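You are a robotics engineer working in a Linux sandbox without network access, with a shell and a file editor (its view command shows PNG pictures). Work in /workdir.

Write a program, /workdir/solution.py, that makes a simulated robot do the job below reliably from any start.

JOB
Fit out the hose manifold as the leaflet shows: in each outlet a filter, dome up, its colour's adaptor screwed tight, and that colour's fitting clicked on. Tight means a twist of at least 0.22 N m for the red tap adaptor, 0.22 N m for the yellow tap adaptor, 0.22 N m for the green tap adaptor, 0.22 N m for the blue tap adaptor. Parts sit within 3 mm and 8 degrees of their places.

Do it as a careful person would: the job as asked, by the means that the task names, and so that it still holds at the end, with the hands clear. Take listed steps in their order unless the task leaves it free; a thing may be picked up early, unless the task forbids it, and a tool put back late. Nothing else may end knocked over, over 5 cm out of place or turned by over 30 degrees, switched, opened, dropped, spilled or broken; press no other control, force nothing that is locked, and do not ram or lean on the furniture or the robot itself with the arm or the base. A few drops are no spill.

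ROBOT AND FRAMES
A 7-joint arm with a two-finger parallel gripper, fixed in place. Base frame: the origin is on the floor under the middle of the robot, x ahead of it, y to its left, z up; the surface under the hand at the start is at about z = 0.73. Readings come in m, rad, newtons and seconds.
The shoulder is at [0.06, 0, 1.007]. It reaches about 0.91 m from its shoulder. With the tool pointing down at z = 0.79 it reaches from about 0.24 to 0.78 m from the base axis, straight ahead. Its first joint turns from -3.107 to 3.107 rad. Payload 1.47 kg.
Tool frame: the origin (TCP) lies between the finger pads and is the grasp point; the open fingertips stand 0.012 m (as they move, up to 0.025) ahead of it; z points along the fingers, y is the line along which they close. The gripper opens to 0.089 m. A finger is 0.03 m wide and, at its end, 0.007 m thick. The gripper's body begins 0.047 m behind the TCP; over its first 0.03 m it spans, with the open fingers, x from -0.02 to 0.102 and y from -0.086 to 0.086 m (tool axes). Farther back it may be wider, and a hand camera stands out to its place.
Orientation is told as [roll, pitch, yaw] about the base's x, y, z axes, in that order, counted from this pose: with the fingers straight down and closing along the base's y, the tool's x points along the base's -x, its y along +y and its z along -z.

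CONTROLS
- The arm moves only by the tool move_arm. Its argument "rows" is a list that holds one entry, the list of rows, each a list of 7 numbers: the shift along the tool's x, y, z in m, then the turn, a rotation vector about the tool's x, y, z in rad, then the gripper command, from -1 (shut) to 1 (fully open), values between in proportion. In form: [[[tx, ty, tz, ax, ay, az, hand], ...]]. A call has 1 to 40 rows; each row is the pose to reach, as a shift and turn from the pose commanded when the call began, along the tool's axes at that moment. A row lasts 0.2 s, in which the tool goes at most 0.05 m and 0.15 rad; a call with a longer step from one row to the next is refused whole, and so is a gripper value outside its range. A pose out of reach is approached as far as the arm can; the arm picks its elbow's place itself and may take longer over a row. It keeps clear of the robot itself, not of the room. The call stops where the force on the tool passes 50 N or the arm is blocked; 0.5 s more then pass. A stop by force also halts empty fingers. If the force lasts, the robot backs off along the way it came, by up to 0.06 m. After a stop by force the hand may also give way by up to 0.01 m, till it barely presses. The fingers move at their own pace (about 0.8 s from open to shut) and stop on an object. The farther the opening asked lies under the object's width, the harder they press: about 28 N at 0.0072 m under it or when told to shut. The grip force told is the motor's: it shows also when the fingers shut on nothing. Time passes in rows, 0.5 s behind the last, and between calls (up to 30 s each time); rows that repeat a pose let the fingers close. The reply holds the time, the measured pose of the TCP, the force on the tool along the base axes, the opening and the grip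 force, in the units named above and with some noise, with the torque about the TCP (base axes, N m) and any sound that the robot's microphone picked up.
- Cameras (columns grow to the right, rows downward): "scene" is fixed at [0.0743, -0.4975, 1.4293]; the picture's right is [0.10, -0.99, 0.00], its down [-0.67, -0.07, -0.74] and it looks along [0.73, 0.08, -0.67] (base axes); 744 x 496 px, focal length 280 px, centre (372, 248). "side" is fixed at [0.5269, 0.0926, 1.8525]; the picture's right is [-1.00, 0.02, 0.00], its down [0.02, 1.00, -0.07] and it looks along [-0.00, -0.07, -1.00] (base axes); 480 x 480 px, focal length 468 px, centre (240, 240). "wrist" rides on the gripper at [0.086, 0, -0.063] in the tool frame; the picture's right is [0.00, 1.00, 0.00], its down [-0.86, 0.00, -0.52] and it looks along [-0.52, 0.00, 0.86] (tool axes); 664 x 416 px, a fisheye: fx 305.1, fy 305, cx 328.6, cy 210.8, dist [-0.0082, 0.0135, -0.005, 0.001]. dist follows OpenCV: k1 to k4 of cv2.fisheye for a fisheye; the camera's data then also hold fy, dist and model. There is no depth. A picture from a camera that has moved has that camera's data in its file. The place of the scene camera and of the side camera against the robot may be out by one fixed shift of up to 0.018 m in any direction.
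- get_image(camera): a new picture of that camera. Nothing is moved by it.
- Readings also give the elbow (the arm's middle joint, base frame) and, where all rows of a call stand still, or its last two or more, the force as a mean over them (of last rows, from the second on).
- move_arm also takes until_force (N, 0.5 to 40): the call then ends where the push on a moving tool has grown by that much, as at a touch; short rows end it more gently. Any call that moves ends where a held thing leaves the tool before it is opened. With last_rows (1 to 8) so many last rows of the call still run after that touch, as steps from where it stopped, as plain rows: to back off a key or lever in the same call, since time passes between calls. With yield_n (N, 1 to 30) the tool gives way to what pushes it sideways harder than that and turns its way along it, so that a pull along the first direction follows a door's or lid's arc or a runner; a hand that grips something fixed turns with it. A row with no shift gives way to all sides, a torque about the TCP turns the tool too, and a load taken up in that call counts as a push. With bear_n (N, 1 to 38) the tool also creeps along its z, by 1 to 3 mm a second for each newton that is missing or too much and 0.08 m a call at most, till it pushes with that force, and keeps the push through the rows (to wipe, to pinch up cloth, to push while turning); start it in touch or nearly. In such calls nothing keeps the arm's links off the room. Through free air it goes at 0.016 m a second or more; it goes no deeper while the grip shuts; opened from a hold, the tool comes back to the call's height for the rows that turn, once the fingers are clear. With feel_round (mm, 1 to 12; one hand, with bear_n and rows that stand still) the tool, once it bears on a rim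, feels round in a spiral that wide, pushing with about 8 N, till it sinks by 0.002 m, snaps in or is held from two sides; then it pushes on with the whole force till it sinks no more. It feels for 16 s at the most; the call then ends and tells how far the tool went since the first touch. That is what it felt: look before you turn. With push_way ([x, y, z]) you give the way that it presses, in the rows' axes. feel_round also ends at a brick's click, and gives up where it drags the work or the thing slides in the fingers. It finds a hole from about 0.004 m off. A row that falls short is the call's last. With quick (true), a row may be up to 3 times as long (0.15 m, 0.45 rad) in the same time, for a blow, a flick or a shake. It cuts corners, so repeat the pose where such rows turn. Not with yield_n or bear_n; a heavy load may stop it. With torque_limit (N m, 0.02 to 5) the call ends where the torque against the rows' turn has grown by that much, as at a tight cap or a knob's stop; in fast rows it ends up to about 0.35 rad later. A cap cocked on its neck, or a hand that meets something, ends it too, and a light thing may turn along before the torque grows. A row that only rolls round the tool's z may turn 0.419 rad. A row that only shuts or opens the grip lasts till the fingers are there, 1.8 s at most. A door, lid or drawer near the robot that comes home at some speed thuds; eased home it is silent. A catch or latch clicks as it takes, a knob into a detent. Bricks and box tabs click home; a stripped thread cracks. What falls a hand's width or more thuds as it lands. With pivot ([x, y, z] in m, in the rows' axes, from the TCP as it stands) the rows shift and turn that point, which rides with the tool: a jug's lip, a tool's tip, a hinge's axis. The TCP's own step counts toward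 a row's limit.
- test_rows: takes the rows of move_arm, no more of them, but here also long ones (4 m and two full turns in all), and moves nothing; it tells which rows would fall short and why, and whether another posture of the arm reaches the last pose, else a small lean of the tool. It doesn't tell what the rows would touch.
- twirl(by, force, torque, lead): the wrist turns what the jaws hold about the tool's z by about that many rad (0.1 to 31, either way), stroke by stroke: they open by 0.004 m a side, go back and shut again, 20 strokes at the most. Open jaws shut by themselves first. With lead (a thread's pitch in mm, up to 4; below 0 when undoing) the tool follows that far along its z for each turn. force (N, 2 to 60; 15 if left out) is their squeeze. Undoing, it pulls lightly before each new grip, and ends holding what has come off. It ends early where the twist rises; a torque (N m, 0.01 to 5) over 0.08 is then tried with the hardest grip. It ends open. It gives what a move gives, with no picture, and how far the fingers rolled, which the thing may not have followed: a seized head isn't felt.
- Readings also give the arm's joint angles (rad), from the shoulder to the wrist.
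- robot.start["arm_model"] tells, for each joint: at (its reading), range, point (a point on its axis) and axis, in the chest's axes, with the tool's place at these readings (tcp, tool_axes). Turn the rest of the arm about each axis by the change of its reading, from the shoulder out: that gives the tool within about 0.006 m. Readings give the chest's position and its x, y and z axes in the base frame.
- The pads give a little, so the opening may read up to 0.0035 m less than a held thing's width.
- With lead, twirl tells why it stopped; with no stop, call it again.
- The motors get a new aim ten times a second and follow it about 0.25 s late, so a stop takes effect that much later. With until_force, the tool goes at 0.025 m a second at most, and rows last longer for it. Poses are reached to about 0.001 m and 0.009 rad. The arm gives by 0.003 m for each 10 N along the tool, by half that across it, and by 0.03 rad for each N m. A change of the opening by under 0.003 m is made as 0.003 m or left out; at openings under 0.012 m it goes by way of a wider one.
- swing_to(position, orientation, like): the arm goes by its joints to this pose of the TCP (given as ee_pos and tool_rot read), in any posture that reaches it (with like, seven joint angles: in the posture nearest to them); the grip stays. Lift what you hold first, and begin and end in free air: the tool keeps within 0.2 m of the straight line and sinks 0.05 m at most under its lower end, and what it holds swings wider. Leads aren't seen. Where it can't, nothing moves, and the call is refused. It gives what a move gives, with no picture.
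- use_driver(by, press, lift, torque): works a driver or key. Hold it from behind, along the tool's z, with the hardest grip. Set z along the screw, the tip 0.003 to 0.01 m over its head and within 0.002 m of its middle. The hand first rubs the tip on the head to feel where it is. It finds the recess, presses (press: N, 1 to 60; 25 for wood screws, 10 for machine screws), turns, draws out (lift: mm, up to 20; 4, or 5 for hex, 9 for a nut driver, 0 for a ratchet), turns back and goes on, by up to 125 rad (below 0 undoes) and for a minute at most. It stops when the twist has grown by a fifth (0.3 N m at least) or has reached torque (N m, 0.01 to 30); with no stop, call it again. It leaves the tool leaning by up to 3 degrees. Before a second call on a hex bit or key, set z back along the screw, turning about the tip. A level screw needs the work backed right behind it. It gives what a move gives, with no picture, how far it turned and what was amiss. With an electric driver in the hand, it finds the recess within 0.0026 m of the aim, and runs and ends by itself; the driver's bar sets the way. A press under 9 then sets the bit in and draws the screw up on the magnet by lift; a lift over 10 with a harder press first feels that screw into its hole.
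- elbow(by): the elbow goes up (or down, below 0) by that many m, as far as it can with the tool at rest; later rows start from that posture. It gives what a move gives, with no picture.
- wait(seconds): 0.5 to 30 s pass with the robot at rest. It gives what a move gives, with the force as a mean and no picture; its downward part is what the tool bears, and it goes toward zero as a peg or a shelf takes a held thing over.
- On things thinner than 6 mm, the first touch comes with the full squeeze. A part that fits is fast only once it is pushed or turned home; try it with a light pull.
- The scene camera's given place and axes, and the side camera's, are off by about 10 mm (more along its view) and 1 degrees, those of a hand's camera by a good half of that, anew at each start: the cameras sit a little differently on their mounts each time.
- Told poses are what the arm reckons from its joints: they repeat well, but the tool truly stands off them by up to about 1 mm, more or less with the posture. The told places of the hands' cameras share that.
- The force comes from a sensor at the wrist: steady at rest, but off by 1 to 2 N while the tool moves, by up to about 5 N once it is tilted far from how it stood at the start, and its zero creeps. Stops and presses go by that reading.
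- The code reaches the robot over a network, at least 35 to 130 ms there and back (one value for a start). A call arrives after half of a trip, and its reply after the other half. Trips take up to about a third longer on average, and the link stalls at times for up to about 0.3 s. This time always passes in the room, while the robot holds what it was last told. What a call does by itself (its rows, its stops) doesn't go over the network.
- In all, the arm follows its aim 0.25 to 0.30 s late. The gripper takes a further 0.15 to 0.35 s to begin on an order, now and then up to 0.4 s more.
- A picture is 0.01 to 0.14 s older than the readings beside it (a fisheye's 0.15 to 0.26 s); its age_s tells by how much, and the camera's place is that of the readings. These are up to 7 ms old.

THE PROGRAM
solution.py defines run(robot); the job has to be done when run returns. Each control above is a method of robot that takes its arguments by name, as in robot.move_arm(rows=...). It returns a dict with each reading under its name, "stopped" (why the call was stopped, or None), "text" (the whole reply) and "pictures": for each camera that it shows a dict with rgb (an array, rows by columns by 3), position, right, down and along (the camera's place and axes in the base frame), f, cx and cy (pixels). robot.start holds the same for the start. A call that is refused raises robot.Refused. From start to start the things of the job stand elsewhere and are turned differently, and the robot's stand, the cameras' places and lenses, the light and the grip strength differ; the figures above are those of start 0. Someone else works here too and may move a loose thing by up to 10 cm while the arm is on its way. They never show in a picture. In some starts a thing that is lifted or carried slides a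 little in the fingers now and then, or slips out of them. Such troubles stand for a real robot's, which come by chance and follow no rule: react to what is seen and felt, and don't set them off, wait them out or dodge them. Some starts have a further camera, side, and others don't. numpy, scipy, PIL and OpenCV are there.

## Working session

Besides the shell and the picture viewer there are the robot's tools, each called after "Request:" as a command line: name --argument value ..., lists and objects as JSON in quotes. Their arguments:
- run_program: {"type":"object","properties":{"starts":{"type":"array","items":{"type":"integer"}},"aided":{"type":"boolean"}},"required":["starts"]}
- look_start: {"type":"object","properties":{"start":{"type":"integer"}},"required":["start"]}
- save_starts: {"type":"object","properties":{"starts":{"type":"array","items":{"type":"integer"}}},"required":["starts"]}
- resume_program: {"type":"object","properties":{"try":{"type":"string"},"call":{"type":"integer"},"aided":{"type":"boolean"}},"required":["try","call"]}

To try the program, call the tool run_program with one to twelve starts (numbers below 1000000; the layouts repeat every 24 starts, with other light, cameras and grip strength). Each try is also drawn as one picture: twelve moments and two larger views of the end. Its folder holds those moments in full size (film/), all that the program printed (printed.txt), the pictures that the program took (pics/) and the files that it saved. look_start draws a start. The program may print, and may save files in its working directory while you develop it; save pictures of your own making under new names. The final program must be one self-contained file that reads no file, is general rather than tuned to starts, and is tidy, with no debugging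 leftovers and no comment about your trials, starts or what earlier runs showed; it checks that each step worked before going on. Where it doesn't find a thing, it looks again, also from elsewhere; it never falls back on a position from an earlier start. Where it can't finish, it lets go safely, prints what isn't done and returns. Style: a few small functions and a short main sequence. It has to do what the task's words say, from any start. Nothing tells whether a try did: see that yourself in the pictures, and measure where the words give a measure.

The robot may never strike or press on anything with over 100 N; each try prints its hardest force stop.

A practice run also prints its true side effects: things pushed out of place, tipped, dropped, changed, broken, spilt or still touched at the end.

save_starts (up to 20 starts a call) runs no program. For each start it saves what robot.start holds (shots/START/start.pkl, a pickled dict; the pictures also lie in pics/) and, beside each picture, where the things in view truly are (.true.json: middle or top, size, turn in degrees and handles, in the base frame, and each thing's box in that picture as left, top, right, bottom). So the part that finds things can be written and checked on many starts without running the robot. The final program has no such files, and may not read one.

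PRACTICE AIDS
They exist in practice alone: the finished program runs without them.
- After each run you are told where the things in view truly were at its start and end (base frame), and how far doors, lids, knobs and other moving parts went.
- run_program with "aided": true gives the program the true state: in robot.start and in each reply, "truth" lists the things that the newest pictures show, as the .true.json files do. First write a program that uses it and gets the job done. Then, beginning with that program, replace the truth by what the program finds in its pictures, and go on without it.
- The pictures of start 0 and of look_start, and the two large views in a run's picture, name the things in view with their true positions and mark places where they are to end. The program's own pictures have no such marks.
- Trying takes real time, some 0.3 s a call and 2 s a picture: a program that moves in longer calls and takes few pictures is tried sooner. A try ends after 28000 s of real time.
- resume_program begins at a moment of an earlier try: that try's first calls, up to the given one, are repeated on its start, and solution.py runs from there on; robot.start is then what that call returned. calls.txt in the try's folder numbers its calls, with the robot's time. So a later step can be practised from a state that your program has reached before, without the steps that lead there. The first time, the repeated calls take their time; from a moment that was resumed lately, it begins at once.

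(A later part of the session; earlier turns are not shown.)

Request:
run_program --starts '[6,11,12,13,14,20]'

```text
start 6: the program ran to its end; ended at 45 s after 36 calls; force stops 0; side effects: none; picture: runs/006_start6/film.png
truly, at the start (base frame, m): hose manifold middle [0.482, 0.197, 0.771], turned -124.0 degrees; filter washer middle [0.714, 0.257, 0.749], turned -146.0 degrees; filter washer middle [0.565, 0.512, 0.749], turned 6.0 degrees; filter washer middle [0.641, -0.121, 0.749], turned -122.0 degrees; filter washer middle [0.709, -0.089, 0.749], turned -113.0 degrees; red tap adaptor middle [0.808, -0.199, 0.748], turned 148.0 degrees; red hose coupler middle [0.558, 0.443, 0.758], turned 156.0 degrees; yellow tap adaptor middle [0.703, 0.318, 0.76], turned -152.0 degrees; yellow drip reducer middle [0.679, 0.047, 0.758], turned 173.0 degrees; green tap adaptor middle [0.727, -0.027, 0.76], turned -159.0 degrees; green end stop middle [0.723, 0.548, 0.758], turned -30.0 degrees; blue tap adaptor middle [0.685, 0.167, 0.76], turned 169.0 degrees; blue hose coupler middle [0.538, -0.028, 0.758], turned 40.0 degrees
truly, at the end (base frame, m): hose manifold middle [0.482, 0.197, 0.771], turned -124.0 degrees; filter washer middle [0.714, 0.257, 0.749], turned -146.0 degrees; filter washer middle [0.565, 0.512, 0.749], turned 6.0 degrees; filter washer middle [0.641, -0.121, 0.749], turned -122.0 degrees; filter washer middle [0.709, -0.089, 0.749], turned -113.0 degrees; red tap adaptor middle [0.808, -0.199, 0.748], turned 148.0 degrees; red hose coupler middle [0.558, 0.443, 0.758], turned 156.0 degrees; yellow tap adaptor middle [0.703, 0.318, 0.76], turned -152.0 degrees; yellow drip reducer middle [0.679, 0.047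, 0.758], turned 173.0 degrees; green tap adaptor middle [0.727, -0.027, 0.76], turned -159.0 degrees; green end stop middle [0.723, 0.548, 0.758], turned -30.0 degrees; blue tap adaptor middle [0.685, 0.167, 0.76], turned 169.0 degrees; blue hose coupler middle [0.538, -0.028, 0.758], turned 40.0 degrees; hose manifold board middle [0.592, 0.2, 0.736], turned -90.0 degrees; hose manifold leaflet middle [0.895, 0.242, 0.863], turned -96.0 degrees

start 11: the program ran to its end; ended at 42 s after 36 calls; force stops 0; side effects: none; picture: runs/006_start11/film.png
truly, at the start (base frame, m): hose manifold middle [0.473, -0.102, 0.771], turned -26.0 degrees; filter washer middle [0.715, 0.062, 0.749], turned -112.0 degrees; filter washer middle [0.686, 0.258, 0.749], turned -149.0 degrees; filter washer middle [0.646, -0.416, 0.749], turned 52.0 degrees; filter washer middle [0.809, -0.319, 0.737], turned 56.0 degrees; red tap adaptor middle [0.676, -0.155, 0.76], turned 116.0 degrees; red hose coupler middle [0.716, 0.2, 0.758], turned 83.0 degrees; yellow tap adaptor middle [0.568, 0.161, 0.76], turned 95.0 degrees; yellow drip reducer middle [0.756, -0.121, 0.758], turned -177.0 degrees; green tap adaptor middle [0.581, -0.371, 0.76], turned 140.0 degrees; green end stop middle [0.618, 0.266, 0.758], turned -145.0 degrees; blue tap adaptor middle [0.746, -0.022, 0.76], turned 104.0 degrees; blue hose coupler middle [0.554, -0.286, 0.758], turned 96.0 degrees; hose manifold board middle [0.631, -0.069, 0.736], turned -89.0 degrees
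truly, at the end (base frame, m): hose manifold middle [0.473, -0.102, 0.771], turned -26.0 degrees; filter washer middle [0.715, 0.062, 0.749], turned -112.0 degrees; filter washer middle [0.686, 0.258, 0.749], turned -149.0 degrees; filter washer middle [0.646, -0.416, 0.749], turned 52.0 degrees; filter washer middle [0.809, -0.319, 0.737], turned 56.0 degrees; red tap adaptor middle [0.676, -0.155, 0.76], turned 116.0 degrees; red hose coupler middle [0.716, 0.2, 0.758], turned 83.0 degrees; yellow tap adaptor middle [0.568, 0.161, 0.76], turned 95.0 degrees; yellow drip reducer middle [0.756, -0.121, 0.758], turned -177.0 degrees; green tap adaptor middle [0.581, -0.371, 0.76], turned 140.0 degrees; green end stop middle [0.618, 0.266, 0.758], turned -145.0 degrees; blue tap adaptor middle [0.746, -0.022, 0.76], turned 104.0 degrees; blue hose coupler middle [0.554, -0.286, 0.758], turned 96.0 degrees; hose manifold board middle [0.631, -0.069, 0.736], turned -89.0 degrees

start 12: the program ran to its end; ended at 46 s after 36 calls; force stops 0; side effects: none; picture: runs/006_start12/film.png
truly, at the start (base frame, m): hose manifold middle [0.503, -0.009, 0.771], turned 105.0 degrees; filter washer middle [0.663, 0.229, 0.749], turned 136.0 degrees; filter washer middle [0.743, -0.11, 0.749], turned -79.0 degrees; filter washer middle [0.787, -0.349, 0.744], turned -126.0 degrees; filter washer middle [0.582, -0.294, 0.749], turned -91.0 degrees; red tap adaptor middle [0.727, -0.209, 0.76], turned 146.0 degrees; red hose coupler middle [0.662, 0.056, 0.758], turned 81.0 degrees; yellow tap adaptor middle [0.763, 0.155, 0.76], turned 57.0 degrees; yellow drip reducer middle [0.526, -0.282, 0.758], turned -140.0 degrees; green tap adaptor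 middle [0.739, 0.019, 0.76], turned 154.0 degrees; green end stop middle [0.662, 0.306, 0.758], turned 42.0 degrees; blue tap adaptor middle [0.653, -0.11, 0.76], turned 109.0 degrees; blue hose coupler middle [0.629, -0.31, 0.758], turned 100.0 degrees; hose manifold board middle [0.625, -0.067, 0.736], turned -91.0 degrees
truly, at the end (base frame, m): hose manifold middle [0.503, -0.009, 0.771], turned 105.0 degrees; filter washer middle [0.663, 0.229, 0.749], turned 136.0 degrees; filter washer middle [0.743, -0.11, 0.749], turned -79.0 degrees; filter washer middle [0.787, -0.349, 0.744], turned -126.0 degrees; filter washer middle [0.582, -0.294, 0.749], turned -91.0 degrees; red tap adaptor middle [0.727, -0.209, 0.76], turned 146.0 degrees; red hose coupler middle [0.662, 0.056, 0.758], turned 81.0 degrees; yellow tap adaptor middle [0.763, 0.155, 0.76], turned 57.0 degrees; yellow drip reducer middle [0.526, -0.282, 0.758], turned -140.0 degrees; green tap adaptor middle [0.739, 0.019, 0.76], turned 154.0 degrees; green end stop middle [0.662, 0.306, 0.758], turned 42.0 degrees; blue tap adaptor middle [0.653, -0.11, 0.76], turned 109.0 degrees; blue hose coupler middle [0.629, -0.31, 0.758], turned 100.0 degrees; hose manifold board middle [0.625, -0.067, 0.736], turned -91.0 degrees

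start 13: the program ran to its end; ended at 44 s after 36 calls; force stops 0; side effects: none; picture: runs/006_start13/film.png
truly, at the start (base frame, m): hose manifold middle [0.491, -0.162, 0.771], turned -96.0 degrees; filter washer middle [0.624, 0.248, 0.749], turned 82.0 degrees; filter washer middle [0.65, 0.009, 0.749], turned -127.0 degrees; filter washer middle [0.654, 0.058, 0.749], turned -114.0 degrees; filter washer middle [0.725, 0.05, 0.749], turned -97.0 degrees; red tap adaptor middle [0.658, -0.137, 0.76], turned 128.0 degrees; red hose coupler middle [0.667, 0.343, 0.758], turned -111.0 degrees; yellow tap adaptor middle [0.489, 0.047, 0.76], turned -60.0 degrees; yellow drip reducer middle [0.639, -0.305, 0.758], turned 137.0 degrees; green tap adaptor middle [0.705, -0.248, 0.76], turned -104.0 degrees; green end stop middle [0.569, 0.091, 0.758], turned -43.0 degrees; blue tap adaptor middle [0.515, 0.203, 0.76], turned 125.0 degrees; blue hose coupler middle [0.76, -0.338, 0.752], turned 53.0 degrees
truly, at the end (base frame, m): hose manifold middle [0.491, -0.162, 0.771], turned -96.0 degrees; filter washer middle [0.624, 0.248, 0.749], turned 82.0 degrees; filter washer middle [0.65, 0.009, 0.749], turned -127.0 degrees; filter washer middle [0.654, 0.058, 0.749], turned -114.0 degrees; filter washer middle [0.725, 0.05, 0.749], turned -97.0 degrees; red tap adaptor middle [0.658, -0.137, 0.76], turned 128.0 degrees; red hose coupler middle [0.667, 0.343, 0.758], turned -111.0 degrees; yellow tap adaptor middle [0.489, 0.047, 0.76], turned -60.0 degrees; yellow drip reducer middle [0.639, -0.305, 0.758], turned 137.0 degrees; green tap adaptor middle [0.705, -0.248, 0.76], turned -104.0 degrees; green end stop middle [0.569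, 0.091, 0.758], turned -43.0 degrees; blue tap adaptor middle [0.515, 0.203, 0.76], turned 125.0 degrees; blue hose coupler middle [0.76, -0.338, 0.752], turned 53.0 degrees; hose manifold board middle [0.575, -0.005, 0.736], turned -89.0 degrees

start 14: the program ran to its end; ended at 45 s after 36 calls; force stops 0; side effects: none; picture: runs/006_start14/film.png
truly, at the start (base frame, m): hose manifold middle [0.465, -0.065, 0.771], turned -159.0 degrees; filter washer middle [0.471, 0.091, 0.749], turned -131.0 degrees; filter washer middle [0.66, 0.347, 0.749], turned -51.0 degrees; filter washer middle [0.693, -0.165, 0.749], turned 114.0 degrees; filter washer middle [0.743, -0.044, 0.749], turned 93.0 degrees; red tap adaptor middle [0.837, -0.256, 0.747], turned -22.0 degrees; red hose coupler middle [0.692, 0.079, 0.758], turned 121.0 degrees; yellow tap adaptor middle [0.724, 0.274, 0.76], turned 106.0 degrees; yellow drip reducer middle [0.575, -0.344, 0.758], turned -130.0 degrees; green tap adaptor middle [0.76, -0.201, 0.76], turned -119.0 degrees; green end stop middle [0.58, 0.097, 0.758], turned -46.0 degrees; blue tap adaptor middle [0.536, 0.215, 0.76], turned 154.0 degrees; blue hose coupler middle [0.573, -0.263, 0.758], turned -141.0 degrees; hose manifold board middle [0.619, -0.019, 0.736], turned -88.0 degrees
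truly, at the end (base frame, m): hose manifold middle [0.465, -0.065, 0.771], turned -159.0 degrees; filter washer middle [0.471, 0.091, 0.749], turned -131.0 degrees; filter washer middle [0.66, 0.347, 0.749], turned -51.0 degrees; filter washer middle [0.693, -0.165, 0.749], turned 114.0 degrees; filter washer middle [0.743, -0.044, 0.749], turned 93.0 degrees; red tap adaptor middle [0.837, -0.256, 0.747], turned -22.0 degrees; red hose coupler middle [0.692, 0.079, 0.758], turned 121.0 degrees; yellow tap adaptor middle [0.724, 0.274, 0.76], turned 106.0 degrees; yellow drip reducer middle [0.575, -0.344, 0.758], turned -130.0 degrees; green tap adaptor middle [0.76, -0.201, 0.76], turned -119.0 degrees; green end stop middle [0.58, 0.097, 0.758], turned -46.0 degrees; blue tap adaptor middle [0.536, 0.215, 0.76], turned 154.0 degrees; blue hose coupler middle [0.573, -0.263, 0.758], turned -141.0 degrees; hose manifold board middle [0.619, -0.019, 0.736], turned -88.0 degrees

start 20: the program ran to its end; ended at 50 s after 39 calls; force stops 0; side effects: none; picture: runs/006_start20/film.png
truly, at the start (base frame, m): hose manifold middle [0.475, 0.078, 0.771], turned 124.0 degrees; filter washer middle [0.618, 0.282, 0.749], turned -123.0 degrees; filter washer middle [0.56, -0.193, 0.749], turned 90.0 degrees; filter washer middle [0.632, 0.344, 0.749], turned -165.0 degrees; filter washer middle [0.65, -0.2, 0.749], turned 37.0 degrees; red tap adaptor middle [0.649, -0.268, 0.76], turned -139.0 degrees; red hose coupler middle [0.551, 0.292, 0.758], turned 171.0 degrees; yellow tap adaptor middle [0.763, 0.157, 0.76], turned -167.0 degrees; yellow drip reducer middle [0.651, -0.125, 0.758], turned -121.0 degrees; green tap adaptor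 middle [0.766, -0.293, 0.76], turned -100.0 degrees; green end stop middle [0.831, 0.34, 0.746], turned -88.0 degrees; blue tap adaptor middle [0.665, -0.041, 0.76], turned 118.0 degrees; blue hose coupler middle [0.729, -0.092, 0.758], turned 24.0 degrees; hose manifold board middle [0.633, 0.068, 0.736], turned -91.0 degrees
truly, at the end (base frame, m): hose manifold middle [0.475, 0.078, 0.771], turned 124.0 degrees; filter washer middle [0.618, 0.282, 0.749], turned -123.0 degrees; filter washer middle [0.56, -0.193, 0.749], turned 90.0 degrees; filter washer middle [0.632, 0.344, 0.749], turned -165.0 degrees; filter washer middle [0.65, -0.2, 0.749], turned 37.0 degrees; red tap adaptor middle [0.649, -0.268, 0.76], turned -139.0 degrees; red hose coupler middle [0.551, 0.292, 0.758], turned 171.0 degrees; yellow tap adaptor middle [0.763, 0.157, 0.76], turned -167.0 degrees; yellow drip reducer middle [0.651, -0.125, 0.758], turned -121.0 degrees; green tap adaptor middle [0.766, -0.293, 0.76], turned -100.0 degrees; green end stop middle [0.831, 0.34, 0.746], turned -88.0 degrees; blue tap adaptor middle [0.665, -0.041, 0.76], turned 118.0 degrees; blue hose coupler middle [0.729, -0.092, 0.758], turned 24.0 degrees; hose manifold board middle [0.633, 0.068, 0.736], turned -91.0 degrees
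```

```bash
cd /workdir && cat build.sh && ls -la . src runs && wc -l src/*
```

```text
#!/bin/bash
cd /workdir; cat src/[a-e]_*.py > lib.py; cat lib.py $@ > solution.py
.:
total 196
drwxr-xr-x  8 agent agent  4096 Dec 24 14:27 .
drwxr-xr-x 22 root  root   4096 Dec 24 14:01 ..
-rw-r--r--  1 agent agent  4978 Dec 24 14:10 base.py
-rwxr-xr-x  1 agent agent    82 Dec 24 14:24 build.sh
-rw-r--r--  1 agent agent  1387 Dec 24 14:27 dev.py
-rw-r--r--  1 agent agent   584 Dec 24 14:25 dev_hook.py
-rw-r--r--  1 agent agent   998 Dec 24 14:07 exp1.py
-rw-r--r--  1 agent agent  1800 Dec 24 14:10 exp2.py
-rw-r--r--  1 agent agent   974 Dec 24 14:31 exp3.py
-rw-r--r--  1 agent agent  2973 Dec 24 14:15 fit1.py
-rw-r--r--  1 agent agent  4194 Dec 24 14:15 fit2.py
-rw-r--r--  1 agent agent  1904 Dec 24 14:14 geo.py
-rw-r--r--  1 agent agent 48814 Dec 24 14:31 lib.py
-rw-r--r--  1 agent agent   184 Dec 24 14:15 m0.npy
drwxr-xr-x  2 agent agent  4096 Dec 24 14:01 pics
drwxr-xr-x 22 agent agent  4096 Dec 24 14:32 runs
drwxr-xr-x 26 agent agent  4096 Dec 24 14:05 shots
-rw-r--r--  1 agent agent 50372 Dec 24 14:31 solution.py
drwxr-xr-x  2 agent agent  4096 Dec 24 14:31 src
drwxr-xr-x  3 agent agent  4096 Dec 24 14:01 start0
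-rw-r--r--  1 agent agent  1151 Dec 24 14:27 t1.py
drwxr-xr-x  2 agent agent  4096 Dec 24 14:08 v
-rw-r--r--  1 agent agent   523 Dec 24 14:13 vis.py

runs:
total 88
drwxr-xr-x 22 agent agent 4096 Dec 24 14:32 .
drwxr-xr-x  8 agent agent 4096 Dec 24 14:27 ..
drwxr-xr-x  4 agent agent 4096 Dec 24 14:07 003_start0
drwxr-xr-x  4 agent agent 4096 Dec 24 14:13 004_start0
drwxr-xr-x  4 agent agent 4096 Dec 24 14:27 005_start1
drwxr-xr-x  4 agent agent 4096 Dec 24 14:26 005_start11
drwxr-xr-x  4 agent agent 4096 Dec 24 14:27 005_start12
drwxr-xr-x  4 agent agent 4096 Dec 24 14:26 005_start13
drwxr-xr-x  4 agent agent 4096 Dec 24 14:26 005_start14
drwxr-xr-x  4 agent agent 4096 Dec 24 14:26 005_start20
drwxr-xr-x  4 agent agent 4096 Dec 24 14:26 005_start21
drwxr-xr-x  4 agent agent 4096 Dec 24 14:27 005_start22
drwxr-xr-x  4 agent agent 4096 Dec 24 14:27 005_start3
drwxr-xr-x  4 agent agent 4096 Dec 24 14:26 005_start5
drwxr-xr-x  4 agent agent 4096 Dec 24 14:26 005_start6
drwxr-xr-x  4 agent agent 4096 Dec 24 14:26 005_start7
drwxr-xr-x  4 agent agent 4096 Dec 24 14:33 006_start11
drwxr-xr-x  4 agent agent 4096 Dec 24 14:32 006_start12
drwxr-xr-x  4 agent agent 4096 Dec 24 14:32 006_start13
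drwxr-xr-x  4 agent agent 4096 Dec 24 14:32 006_start14
drwxr-xr-x  4 agent agent 4096 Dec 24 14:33 006_start20
drwxr-xr-x  4 agent agent 4096 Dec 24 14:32 006_start6

src:
total 64
drwxr-xr-x 2 agent agent  4096 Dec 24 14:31 .
drwxr-xr-x 8 agent agent  4096 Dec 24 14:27 ..
-rw-r--r-- 1 agent agent 10402 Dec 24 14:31 a_shapes.py
-rw-r--r-- 1 agent agent  6780 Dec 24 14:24 b_arm.py
-rw-r--r-- 1 agent agent 19516 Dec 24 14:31 c_vision.py
-rw-r--r-- 1 agent agent 11010 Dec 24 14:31 d_plan.py
-rw-r--r-- 1 agent agent  1106 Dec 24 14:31 e_job.py
  256 src/a_shapes.py
  143 src/b_arm.py
  371 src/c_vision.py
  199 src/d_plan.py
   24 src/e_job.py
  993 total
```

```bash
cd /workdir && cat src/a_shapes.py src/b_arm.py
```

```text
"""Fit out the hose manifold: four filters, then four tap adaptors, then four fittings.

The hand camera is calibrated on the manifold, and everything is located by fitting its outline to
the pictures. Parts that lie on their side or far away are first stood up within easy reach.
Lengths are in metres, angles in radians.
"""
from collections import namedtuple

import cv2
import numpy as np
from scipy.optimize import least_squares
from scipy.spatial.transform import Rotation

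# ---------------------------------------------------------------- shapes

UP = np.array([0.0, 0.0, 1.0])
TABLE_Z = 0.73
BOARD_SIZE = np.array([0.8, 0.32, 0.012])
LEAFLET_SIZE, LEAFLET_LEAN = np.array([0.15, 0.42, 0.3]), 0.4
COLOURS = ("red", "yellow", "green", "blue")

# The manifold's frame lies under its plate, midway between the outlets; x runs from red to blue.
OUTLET_X = dict(zip(COLOURS, (-0.105, -0.035, 0.035, 0.105)))
PLATE_SIZE = np.array([0.324, 0.09, 0.016])
TAG_Y, TAG_Z, TAG_HALF = -0.033, 0.0165, (0.016, 0.009)
BAR_WIDTH, BAR_TOP = 0.032, 0.047
SEAT_Z, RIM_Z = 0.046, 0.058
HOLE_R, BORE_R, RIM_R = 0.0077, 0.0143, 0.018

# A part is a stack of sections (from, to, lower radius, upper radius, is grey), held by one of them.
Kind = namedtuple("Kind", "name sections grip length profile")


def make_kind(name, sections_mm, grip):
    sections = [(*(np.array(s[:4]) / 1000), s[4]) for s in sections_mm]
    corners = [c for h0, h1, r0, r1, _ in sections for c in ((h0, r0), (h1, r1))]
    return Kind(name, sections, sections[grip], sections[-1][1], np.array(list(dict.fromkeys(corners))))


SLEEVE = [(0, 24, 15.8, 15.8, False), (24, 31, 13.3, 13.3, True)]
FILTER = make_kind("filter", [(0, 2.5, 12.5, 12.5, True), (2.5, 11.5, 7, 7, True), (11.5, 14.7, 7, 4.6, True)], 1)
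ADAPTOR = make_kind("adaptor", [(0, 10, 13, 13, False), (10, 25, 17.7, 17.7, False), (25, 44.5, 7.8, 7.8, False),
                                (44.5, 47, 7.8, 5.5, False)], 1)
COUPLER = make_kind("coupler", SLEEVE + [(31, 48, 14.3, 14.3, False), (48, 50, 14.3, 12.4, False)], 0)
REDUCER = make_kind("reducer", SLEEVE + [(31, 35, 8, 8, False), (35, 37, 8, 3.5, False), (37, 52, 3.5, 3.5, False)], 0)
END_STOP = make_kind("end stop", [(0, 27, 15.9, 15.9, False), (27, 31.7, 15.9, 12, False)], 0)
FITTING = dict(zip(COLOURS, (COUPLER, REDUCER, END_STOP, COUPLER)))
# How far above a part's foot the fingertips hold it for fitting.
TIP_HEIGHT = {"filter": 0.005, "adaptor": 0.013, "coupler": 0.008, "reducer": 0.008, "end stop": 0.008}


class Trouble(Exception):
    """A step did not work out."""


def unit(v):
    v = np.asarray(v, float)
    return v / np.maximum(np.linalg.norm(v, axis=-1, keepdims=True), 1e-12)


def rot(vector):
    return Rotation.from_rotvec(vector).as_matrix()


def rotvec(matrix):
    return Rotation.from_matrix(matrix).as_rotvec()


def yawed(angle):
    return rot(np.multiply.outer(angle, UP))


def angle_between(a, b):
    return np.arccos(np.clip(np.sum(unit(a) * unit(b), -1), -1, 1))


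def turn_onto(a, b):
    """The shortest rotation that takes direction a to direction b."""
    return rot(unit(np.cross(a, b) + [1e-9, 0, 0]) * angle_between(a, b)[..., None])


def grid(*ranges):
    return np.stack(np.meshgrid(*ranges, indexing="ij"), -1).reshape(-1, len(ranges))


def circle(radius, z, count):
    """Points on a level circle round the z axis, and their tangents."""
    a = np.linspace(0, 2 * np.pi, count, endpoint=False)
    return np.c_[radius * np.cos(a), radius * np.sin(a), 0 * a + z], np.c_[-np.sin(a), np.cos(a), 0 * a]


def rectangle(middle, half, step):
    """Points on the sides of a level rectangle, and their tangents."""
    pieces = []
    for k in (0, 1):
        along, across = np.eye(3)[k], np.eye(3)[1 - k]
        t, side = grid(np.linspace(-0.8, 0.8, int(2 * half[k] / step)) * half[k], [-half[1 - k], half[1 - k]]).T
        pieces.append((middle + np.outer(t, along) + np.outer(side, across), np.tile(along, (len(t), 1))))
    return joined(pieces)


def joined(pieces):
    return tuple(np.concatenate(column) for column in zip(*pieces))


def outside_by(excess):
    """Signed distance to a solid, from how far a point exceeds each of its extents."""
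    return np.linalg.norm(np.maximum(excess, 0), axis=-1) + np.minimum(excess.max(-1), 0)


def box_distance(points, middle, size):
    return outside_by(np.abs(points - middle) - np.asarray(size) / 2)


def cylinder_distance(points, radius, z0, z1):
    return outside_by(np.stack([np.hypot(points[..., 0], points[..., 1]) - radius,
                                np.abs(points[..., 2] - (z0 + z1) / 2) - (z1 - z0) / 2], -1))


class Body:
    """A rigid thing with its origin p and axes R in the base frame."""

    def __init__(self, p, R):
        self.p, self.R = np.array(p, float), np.array(R, float)

    def local(self, points):
        return (points - self.p) @ self.R

    def world(self, points):
        return np.asarray(points) @ self.R.T + self.p

    @property
    def axis(self):
        return self.R[:, 2]

    def hides(self, points, eye):
        """Which of these points (own frame) the body itself hides from the eye."""
        steps = np.arange(0.001, 0.07, 0.0012)[:, None]
        return self.contains(points[:, None] + unit(eye - points)[:, None] * steps).any(1)


class Board(Body):
    """Its origin is the middle of its top."""

    def outline(self, eye):
        return rectangle(np.zeros(3), BOARD_SIZE / 2, 0.012)

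    def distance(self, points):
        return box_distance(self.local(points), -UP * BOARD_SIZE / 2, BOARD_SIZE)

    def inset(self, points):
        """How far inside the board's edge the points are, seen from above."""
        return -outside_by(np.abs(self.local(points)[..., :2]) - BOARD_SIZE[:2] / 2)


class Leaflet(Body):
    """Its origin is the middle of its front foot edge; x points into it, z up its face."""

    def __init__(self, p, R, width):
        super().__init__(p, R)
        self.size = np.array([LEAFLET_SIZE[0], width, LEAFLET_SIZE[2]])

    def distance(self, points):
        return box_distance(self.local(points), self.size * [0.5, 0, 0.5], self.size)

    def hulls(self):
        return [self.world(grid([0, 0.05], np.linspace(-0.5, 0.5, 9) * self.size[1], [0, self.size[2]]))]


class Manifold(Body):
    def __init__(self, p, R):
        super().__init__(p, R)
        self.tops = dict.fromkeys(COLOURS, RIM_Z)

    def outlet(self, colour, z=RIM_Z):
        return self.world([OUTLET_X[colour], 0, z])

    def contains(self, points):
        solid = box_distance(points, UP * BAR_TOP / 2, [0.27, BAR_WIDTH, BAR_TOP]) < 0
        for colour, x in OUTLET_X.items():
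            r, z = np.hypot(points[..., 0] - x, points[..., 1]), points[..., 2]
            solid |= (r < RIM_R - 0.0005) & (z < self.tops[colour] - 0.001)
            solid &= ~((r < BORE_R) & (z > SEAT_Z - 0.002) & (self.tops[colour] == RIM_Z))
        return solid

    def outline(self, eye):
        pieces = []
        for colour, x in OUTLET_X.items():
            pieces.append(rectangle(np.array([x, TAG_Y, TAG_Z]), TAG_HALF, 0.003))
            if self.tops[colour] <= RIM_Z + 0.004:
                rings = [circle(BORE_R, RIM_Z - 0.0007, 16), circle(RIM_R - 0.0002, RIM_Z - 0.0007, 16)]
                rings += [circle(HOLE_R, SEAT_Z, 24)] if self.tops[colour] == RIM_Z else []
                pieces += [(points + [x, 0, 0], tangents) for points, tangents in rings]
        points, tangents = joined(pieces)
        seen = ~self.hides(points, eye)
        return points[seen], tangents[seen]

    def distance(self, points):
        points = self.local(points)
        solids = [box_distance(points, UP * PLATE_SIZE / 2, PLATE_SIZE),
                  box_distance(points, [-0.015, 0, BAR_TOP / 2], [0.3, BAR_WIDTH, BAR_TOP])]
        solids += [cylinder_distance(points - [x, 0, 0], RIM_R, 0, self.tops[c]) for c, x in OUTLET_X.items()]
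        return np.min(solids, 0)

    def hulls(self):
        """Sets of points whose convex hulls cover it."""
        hulls = [grid([x, x + 0.081], [-0.046, 0.046], [0, 0.017]) for x in (-0.162, -0.081, 0, 0.081)]
        hulls += [grid([x, x + 0.077], [-0.02, 0.02], [0, BAR_TOP + 0.002]) for x in (-0.17, -0.093, -0.016, 0.061)]
        hulls += [np.vstack([circle(0.021, z, 10)[0] for z in (0.02, self.tops[c] + 0.002)]) + [x, 0, 0]
                  for c, x in OUTLET_X.items()]
        return [self.world(hull) for hull in hulls]


class Part(Body):
    """Its origin is midway along its axis, which points to the end that is uppermost once fitted."""

    def __init__(self, kind, colour, p, axis):
        super().__init__(p, turn_onto(UP, axis))
        self.kind, self.colour = kind, colour
        self.base = -UP * kind.length / 2

    def __str__(self):
        return self.kind.name if self.kind is FILTER else f"{self.colour} {self.kind.name}"

    def at(self, p, axis):
        return Part(self.kind, self.colour, p, axis)

    def depth(self, axis):
        """How far the part reaches below its middle with its axis that way."""
        h, r = self.kind.profile.T
        return np.max(r * np.hypot(axis[0], axis[1]) - (h + self.base[2]) * axis[2])

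    def contains(self, points):
        h, r = self.kind.profile.T
        radius = np.interp(points[..., 2] - self.base[2], h + 1e-8 * np.arange(len(h)), r, left=0, right=0)
        return np.hypot(points[..., 0], points[..., 1]) < radius - 0.0002

    def outline(self, eye):
        pieces = [circle(r, h, max(10, int(r * 2000))) for h, r in self.kind.profile]
        x, y, z = eye - self.base
        for h0, h1, r0, r1, _ in self.kind.sections:
            slope = (r1 - r0) / (h1 - h0)
            cosine = (r0 + slope * (z - h0)) / max(np.hypot(x, y), 1e-6)
            if abs(cosine) < 1:
                h, a = grid(np.arange(h0 + 0.001, h1, 0.002), np.arctan2(y, x) + np.arccos(cosine) * np.array([-1, 1])).T
                out = np.c_[np.cos(a), np.sin(a), 0 * a]
                pieces.append((out * (r0 + slope * (h - h0))[:, None] + np.outer(h, UP), out * slope + UP))
        points, tangents = joined(pieces)
        seen = ~self.hides(points + self.base, eye)
        return points[seen] + self.base, tangents[seen]

    def distance(self, points):
        points = self.local(points) - self.base
        return np.min([cylinder_distance(points, r0, h0, h1) for h0, h1, r0, _, _ in self.kind.sections], 0)


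# ---------------------------------------------------------------- arm and gripper

TOOL_DOWN = np.diag([-1.0, 1.0, -1.0])
FULL_OPENING = 0.089
PAD_HALF_WIDTH, PAD_LENGTH = 0.015, 0.038
CAMERA_AT = np.array([0.086, 0.0, -0.063])
CAMERA_TILT = 0.545


def fingertip(opening):
    """How far the fingertips stand ahead of the TCP; they swing on links."""
    return np.sqrt(0.055 ** 2 - (opening / 2 - 0.009) ** 2) - 0.0299


def tool_axes(heading, lean=0.0, roll=0.0):
    """Fingers down with the camera toward the heading; a lean lifts the camera's side."""
    return yawed(heading + np.pi) @ TOOL_DOWN @ rot([0, lean, 0]) @ rot([roll, 0, 0])


def hand_spheres(opening):
    """Rows of x, y, z, radius that cover the hand and wrist, in the tool frame."""
    tip, face = fingertip(opening), opening / 2
    side = [(x, face + outer * (0.007 + 0.15 * back), tip - back, 0.0)
            for x, outer, back in grid([-0.015, -0.005, 0.005, 0.015], [0, 1], [0, 0.01, 0.025, 0.04])]
    side += [(0, face + 0.022, tip - 0.06, 0.022), (0, face / 2 + 0.03, -0.065, 0.026), (0, 0.025, -0.095, 0.04),
             (-0.016, 0.03, -0.051, 0.009), (-0.016, 0.01, -0.051, 0.009), (0.016, 0.02, -0.051, 0.009),
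             (0.098, 0.014, -0.051, 0.009), (0.075, 0.014, -0.055, 0.012), (0.05, 0.01, -0.08, 0.025)]
    middle = [(0.097, 0, -0.08, 0.028)] + [(0, 0, -z, 0.052) for z in (0.13, 0.17, 0.21, 0.25, 0.29)]
    return np.vstack([side, np.array(side) * [1, -1, 1, 1], middle])


class Kinematics:
    """The arm's model, worked on many postures at once."""

    def __init__(self, start):
        model, axes, origin = start["arm_model"], np.array(start["chest axes"]), np.array(start["chest position"])
        self.at = np.array(model["at"])
        self.low, self.high = np.array(model["range"]).T
        self.points, self.axes = model["point"] @ axes + origin, unit(model["axis"] @ axes)
        self.tcp, self.tool = model["tcp"] @ axes + origin, rot(rotvec((model["tool_axes"] @ axes).T))
        self.shoulder = self.points[1]

    def forward(self, q):
        """TCP, tool axes, and a point on each joint's axis with that axis."""
        R, shift, points, axes = np.tile(np.eye(3), (len(q), 1, 1)), 0.0, [], []
        for j in range(7):
            points.append(R @ self.points[j] + shift)
            axes.append(R @ self.axes[j])
            R = R @ rot(np.outer(q[:, j] - self.at[j], self.axes[j]))
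            shift = points[-1] - R @ self.points[j]
        return R @ self.tcp + shift, R @ self.tool, np.stack(points, 1), np.stack(axes, 1)

    def solve(self, p, R, near=None):
        """Elbow-up postures for these poses, and which of them truly get there."""
        p, R = np.reshape(p, (-1, 3)), np.reshape(R, (-1, 3, 3))
        q = np.tile([0, 0.3, 0, 1.5, 0, 1.2, 0.0] if near is None else near, (len(p), 1))
        if near is None:
            wrist = p - 0.25 * R[:, :, 2] - self.shoulder
            q[:, 0] = np.arctan2(wrist[:, 1], wrist[:, 0])
            rest = self.forward(q)[1].transpose(0, 2, 1) @ R
            q[:, 6] = np.arctan2(rest[:, 1, 0] - rest[:, 0, 1], rest[:, 0, 0] + rest[:, 1, 1])
        for step in range(30):
            tcp, tool, points, axes = self.forward(q)
            error = np.hstack([p - tcp, 0.3 * rotvec(R @ tool.transpose(0, 2, 1))])[..., None]
            Jt = np.concatenate([np.cross(axes, tcp[:, None] - points), 0.3 * axes], 2)
            J, pull = Jt.transpose(0, 2, 1), (q * [0, 0, -0.3, 0, -0.05, 0, 0] * (step < 22))[..., None]
            change = (pull + Jt @ np.linalg.solve(J @ Jt + 2e-4 * np.eye(6), error - J @ pull))[..., 0]
            q = q + change / np.maximum(1, 2 * np.abs(change).max(1, keepdims=True))
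            q[:, 6] = (q[:, 6] + np.pi) % (2 * np.pi) - np.pi
            q[:, :6] = np.clip(q[:, :6], np.maximum(self.low + 0.12, [-9, -9, -9, 0.62, -9, -9, -9])[:6], self.high[:6] - 0.15)
        return q, (np.linalg.norm(error[..., 0], axis=1) < 0.001) & (np.abs(q[:, 6]) < self.high[6] - 0.15)

    def arm_spheres(self, q):
        """Middles and radii of spheres that cover the forearm."""
        _, _, points, axes = self.forward(q)
        elbow, wrist = points[:, 3], points[:, 5]
        middles = [wrist + side * axes[:, 5] for side in (-0.04, 0.04)]
        middles += [wrist + share * (elbow - wrist) for share in (0.2, 0.45, 0.7, 1.0)]
        return np.stack(middles, 1), np.array([0.06, 0.06, 0.08, 0.085, 0.085, 0.08])


class Arm:
    """Moves in the base frame, with the newest readings."""

    def __init__(self, robot):
        self.robot, self.reply = robot, robot.start
        self.model = Kinematics(robot.start)
        self.asked = FULL_OPENING
        self.mount = np.zeros(6)

    def call(self, control, **arguments):
        try:
            self.reply = getattr(self.robot, control)(**arguments)
        except self.robot.Refused as refusal:
            raise Trouble(f"{control} was refused: {refusal}") from None
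        return self.reply

    @property
    def p(self):
        return np.array(self.reply["ee_pos"])

    @property
    def R(self):
        return Rotation.from_euler("xyz", self.reply["tool_rot"]).as_matrix() @ TOOL_DOWN

    @property
    def q(self):
        return np.array(self.reply["joint angles"])

    @property
    def opening(self):
        return self.reply["gripper_width"]

    def rows(self, steps, **options):
        """Runs steps of shift and turn in the tool's axes; tells why they were stopped, if so."""
        hand = float(np.clip(2 * self.asked / FULL_OPENING - 1, -1, 1))
        return self.call("move_arm", rows=[[[*map(float, s), hand] for s in steps]], **options)["stopped"]

    def move(self, p, R=None, step=0.025, turn=0.1, **options):
        """Goes straight to the pose; tells why it was stopped, if so."""
        way = np.r_[(p - self.p) @ self.R, np.zeros(3) if R is None else rotvec(self.R.T @ R)]
        count = min(40, 1 + int(max(np.linalg.norm(way[:3]) / step, np.linalg.norm(way[3:]) / turn)))
        return self.rows([way * k / count for k in range(1, count + 1)], **options)

    def swing(self, q):
        p, R = (value[0] for value in self.model.forward(q[None])[:2])
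        angles = Rotation.from_matrix(R @ TOOL_DOWN).as_euler("xyz")
        return self.call("swing_to", position=p.tolist(), orientation=angles.tolist(), like=q.tolist())["stopped"]

    def grip(self, opening):
        self.asked = opening
        self.rows([np.zeros(6)] * 2)

    def force(self):
        """The force on the tool at rest."""
        return np.array(self.call("wait", seconds=0.5)["mean force"])

    def look(self):
        self.force()
        picture = self.robot.get_image(camera="wrist")["pictures"]["wrist"]
        return View(picture, self.mount, Body(self.p, self.R), self.opening)
```

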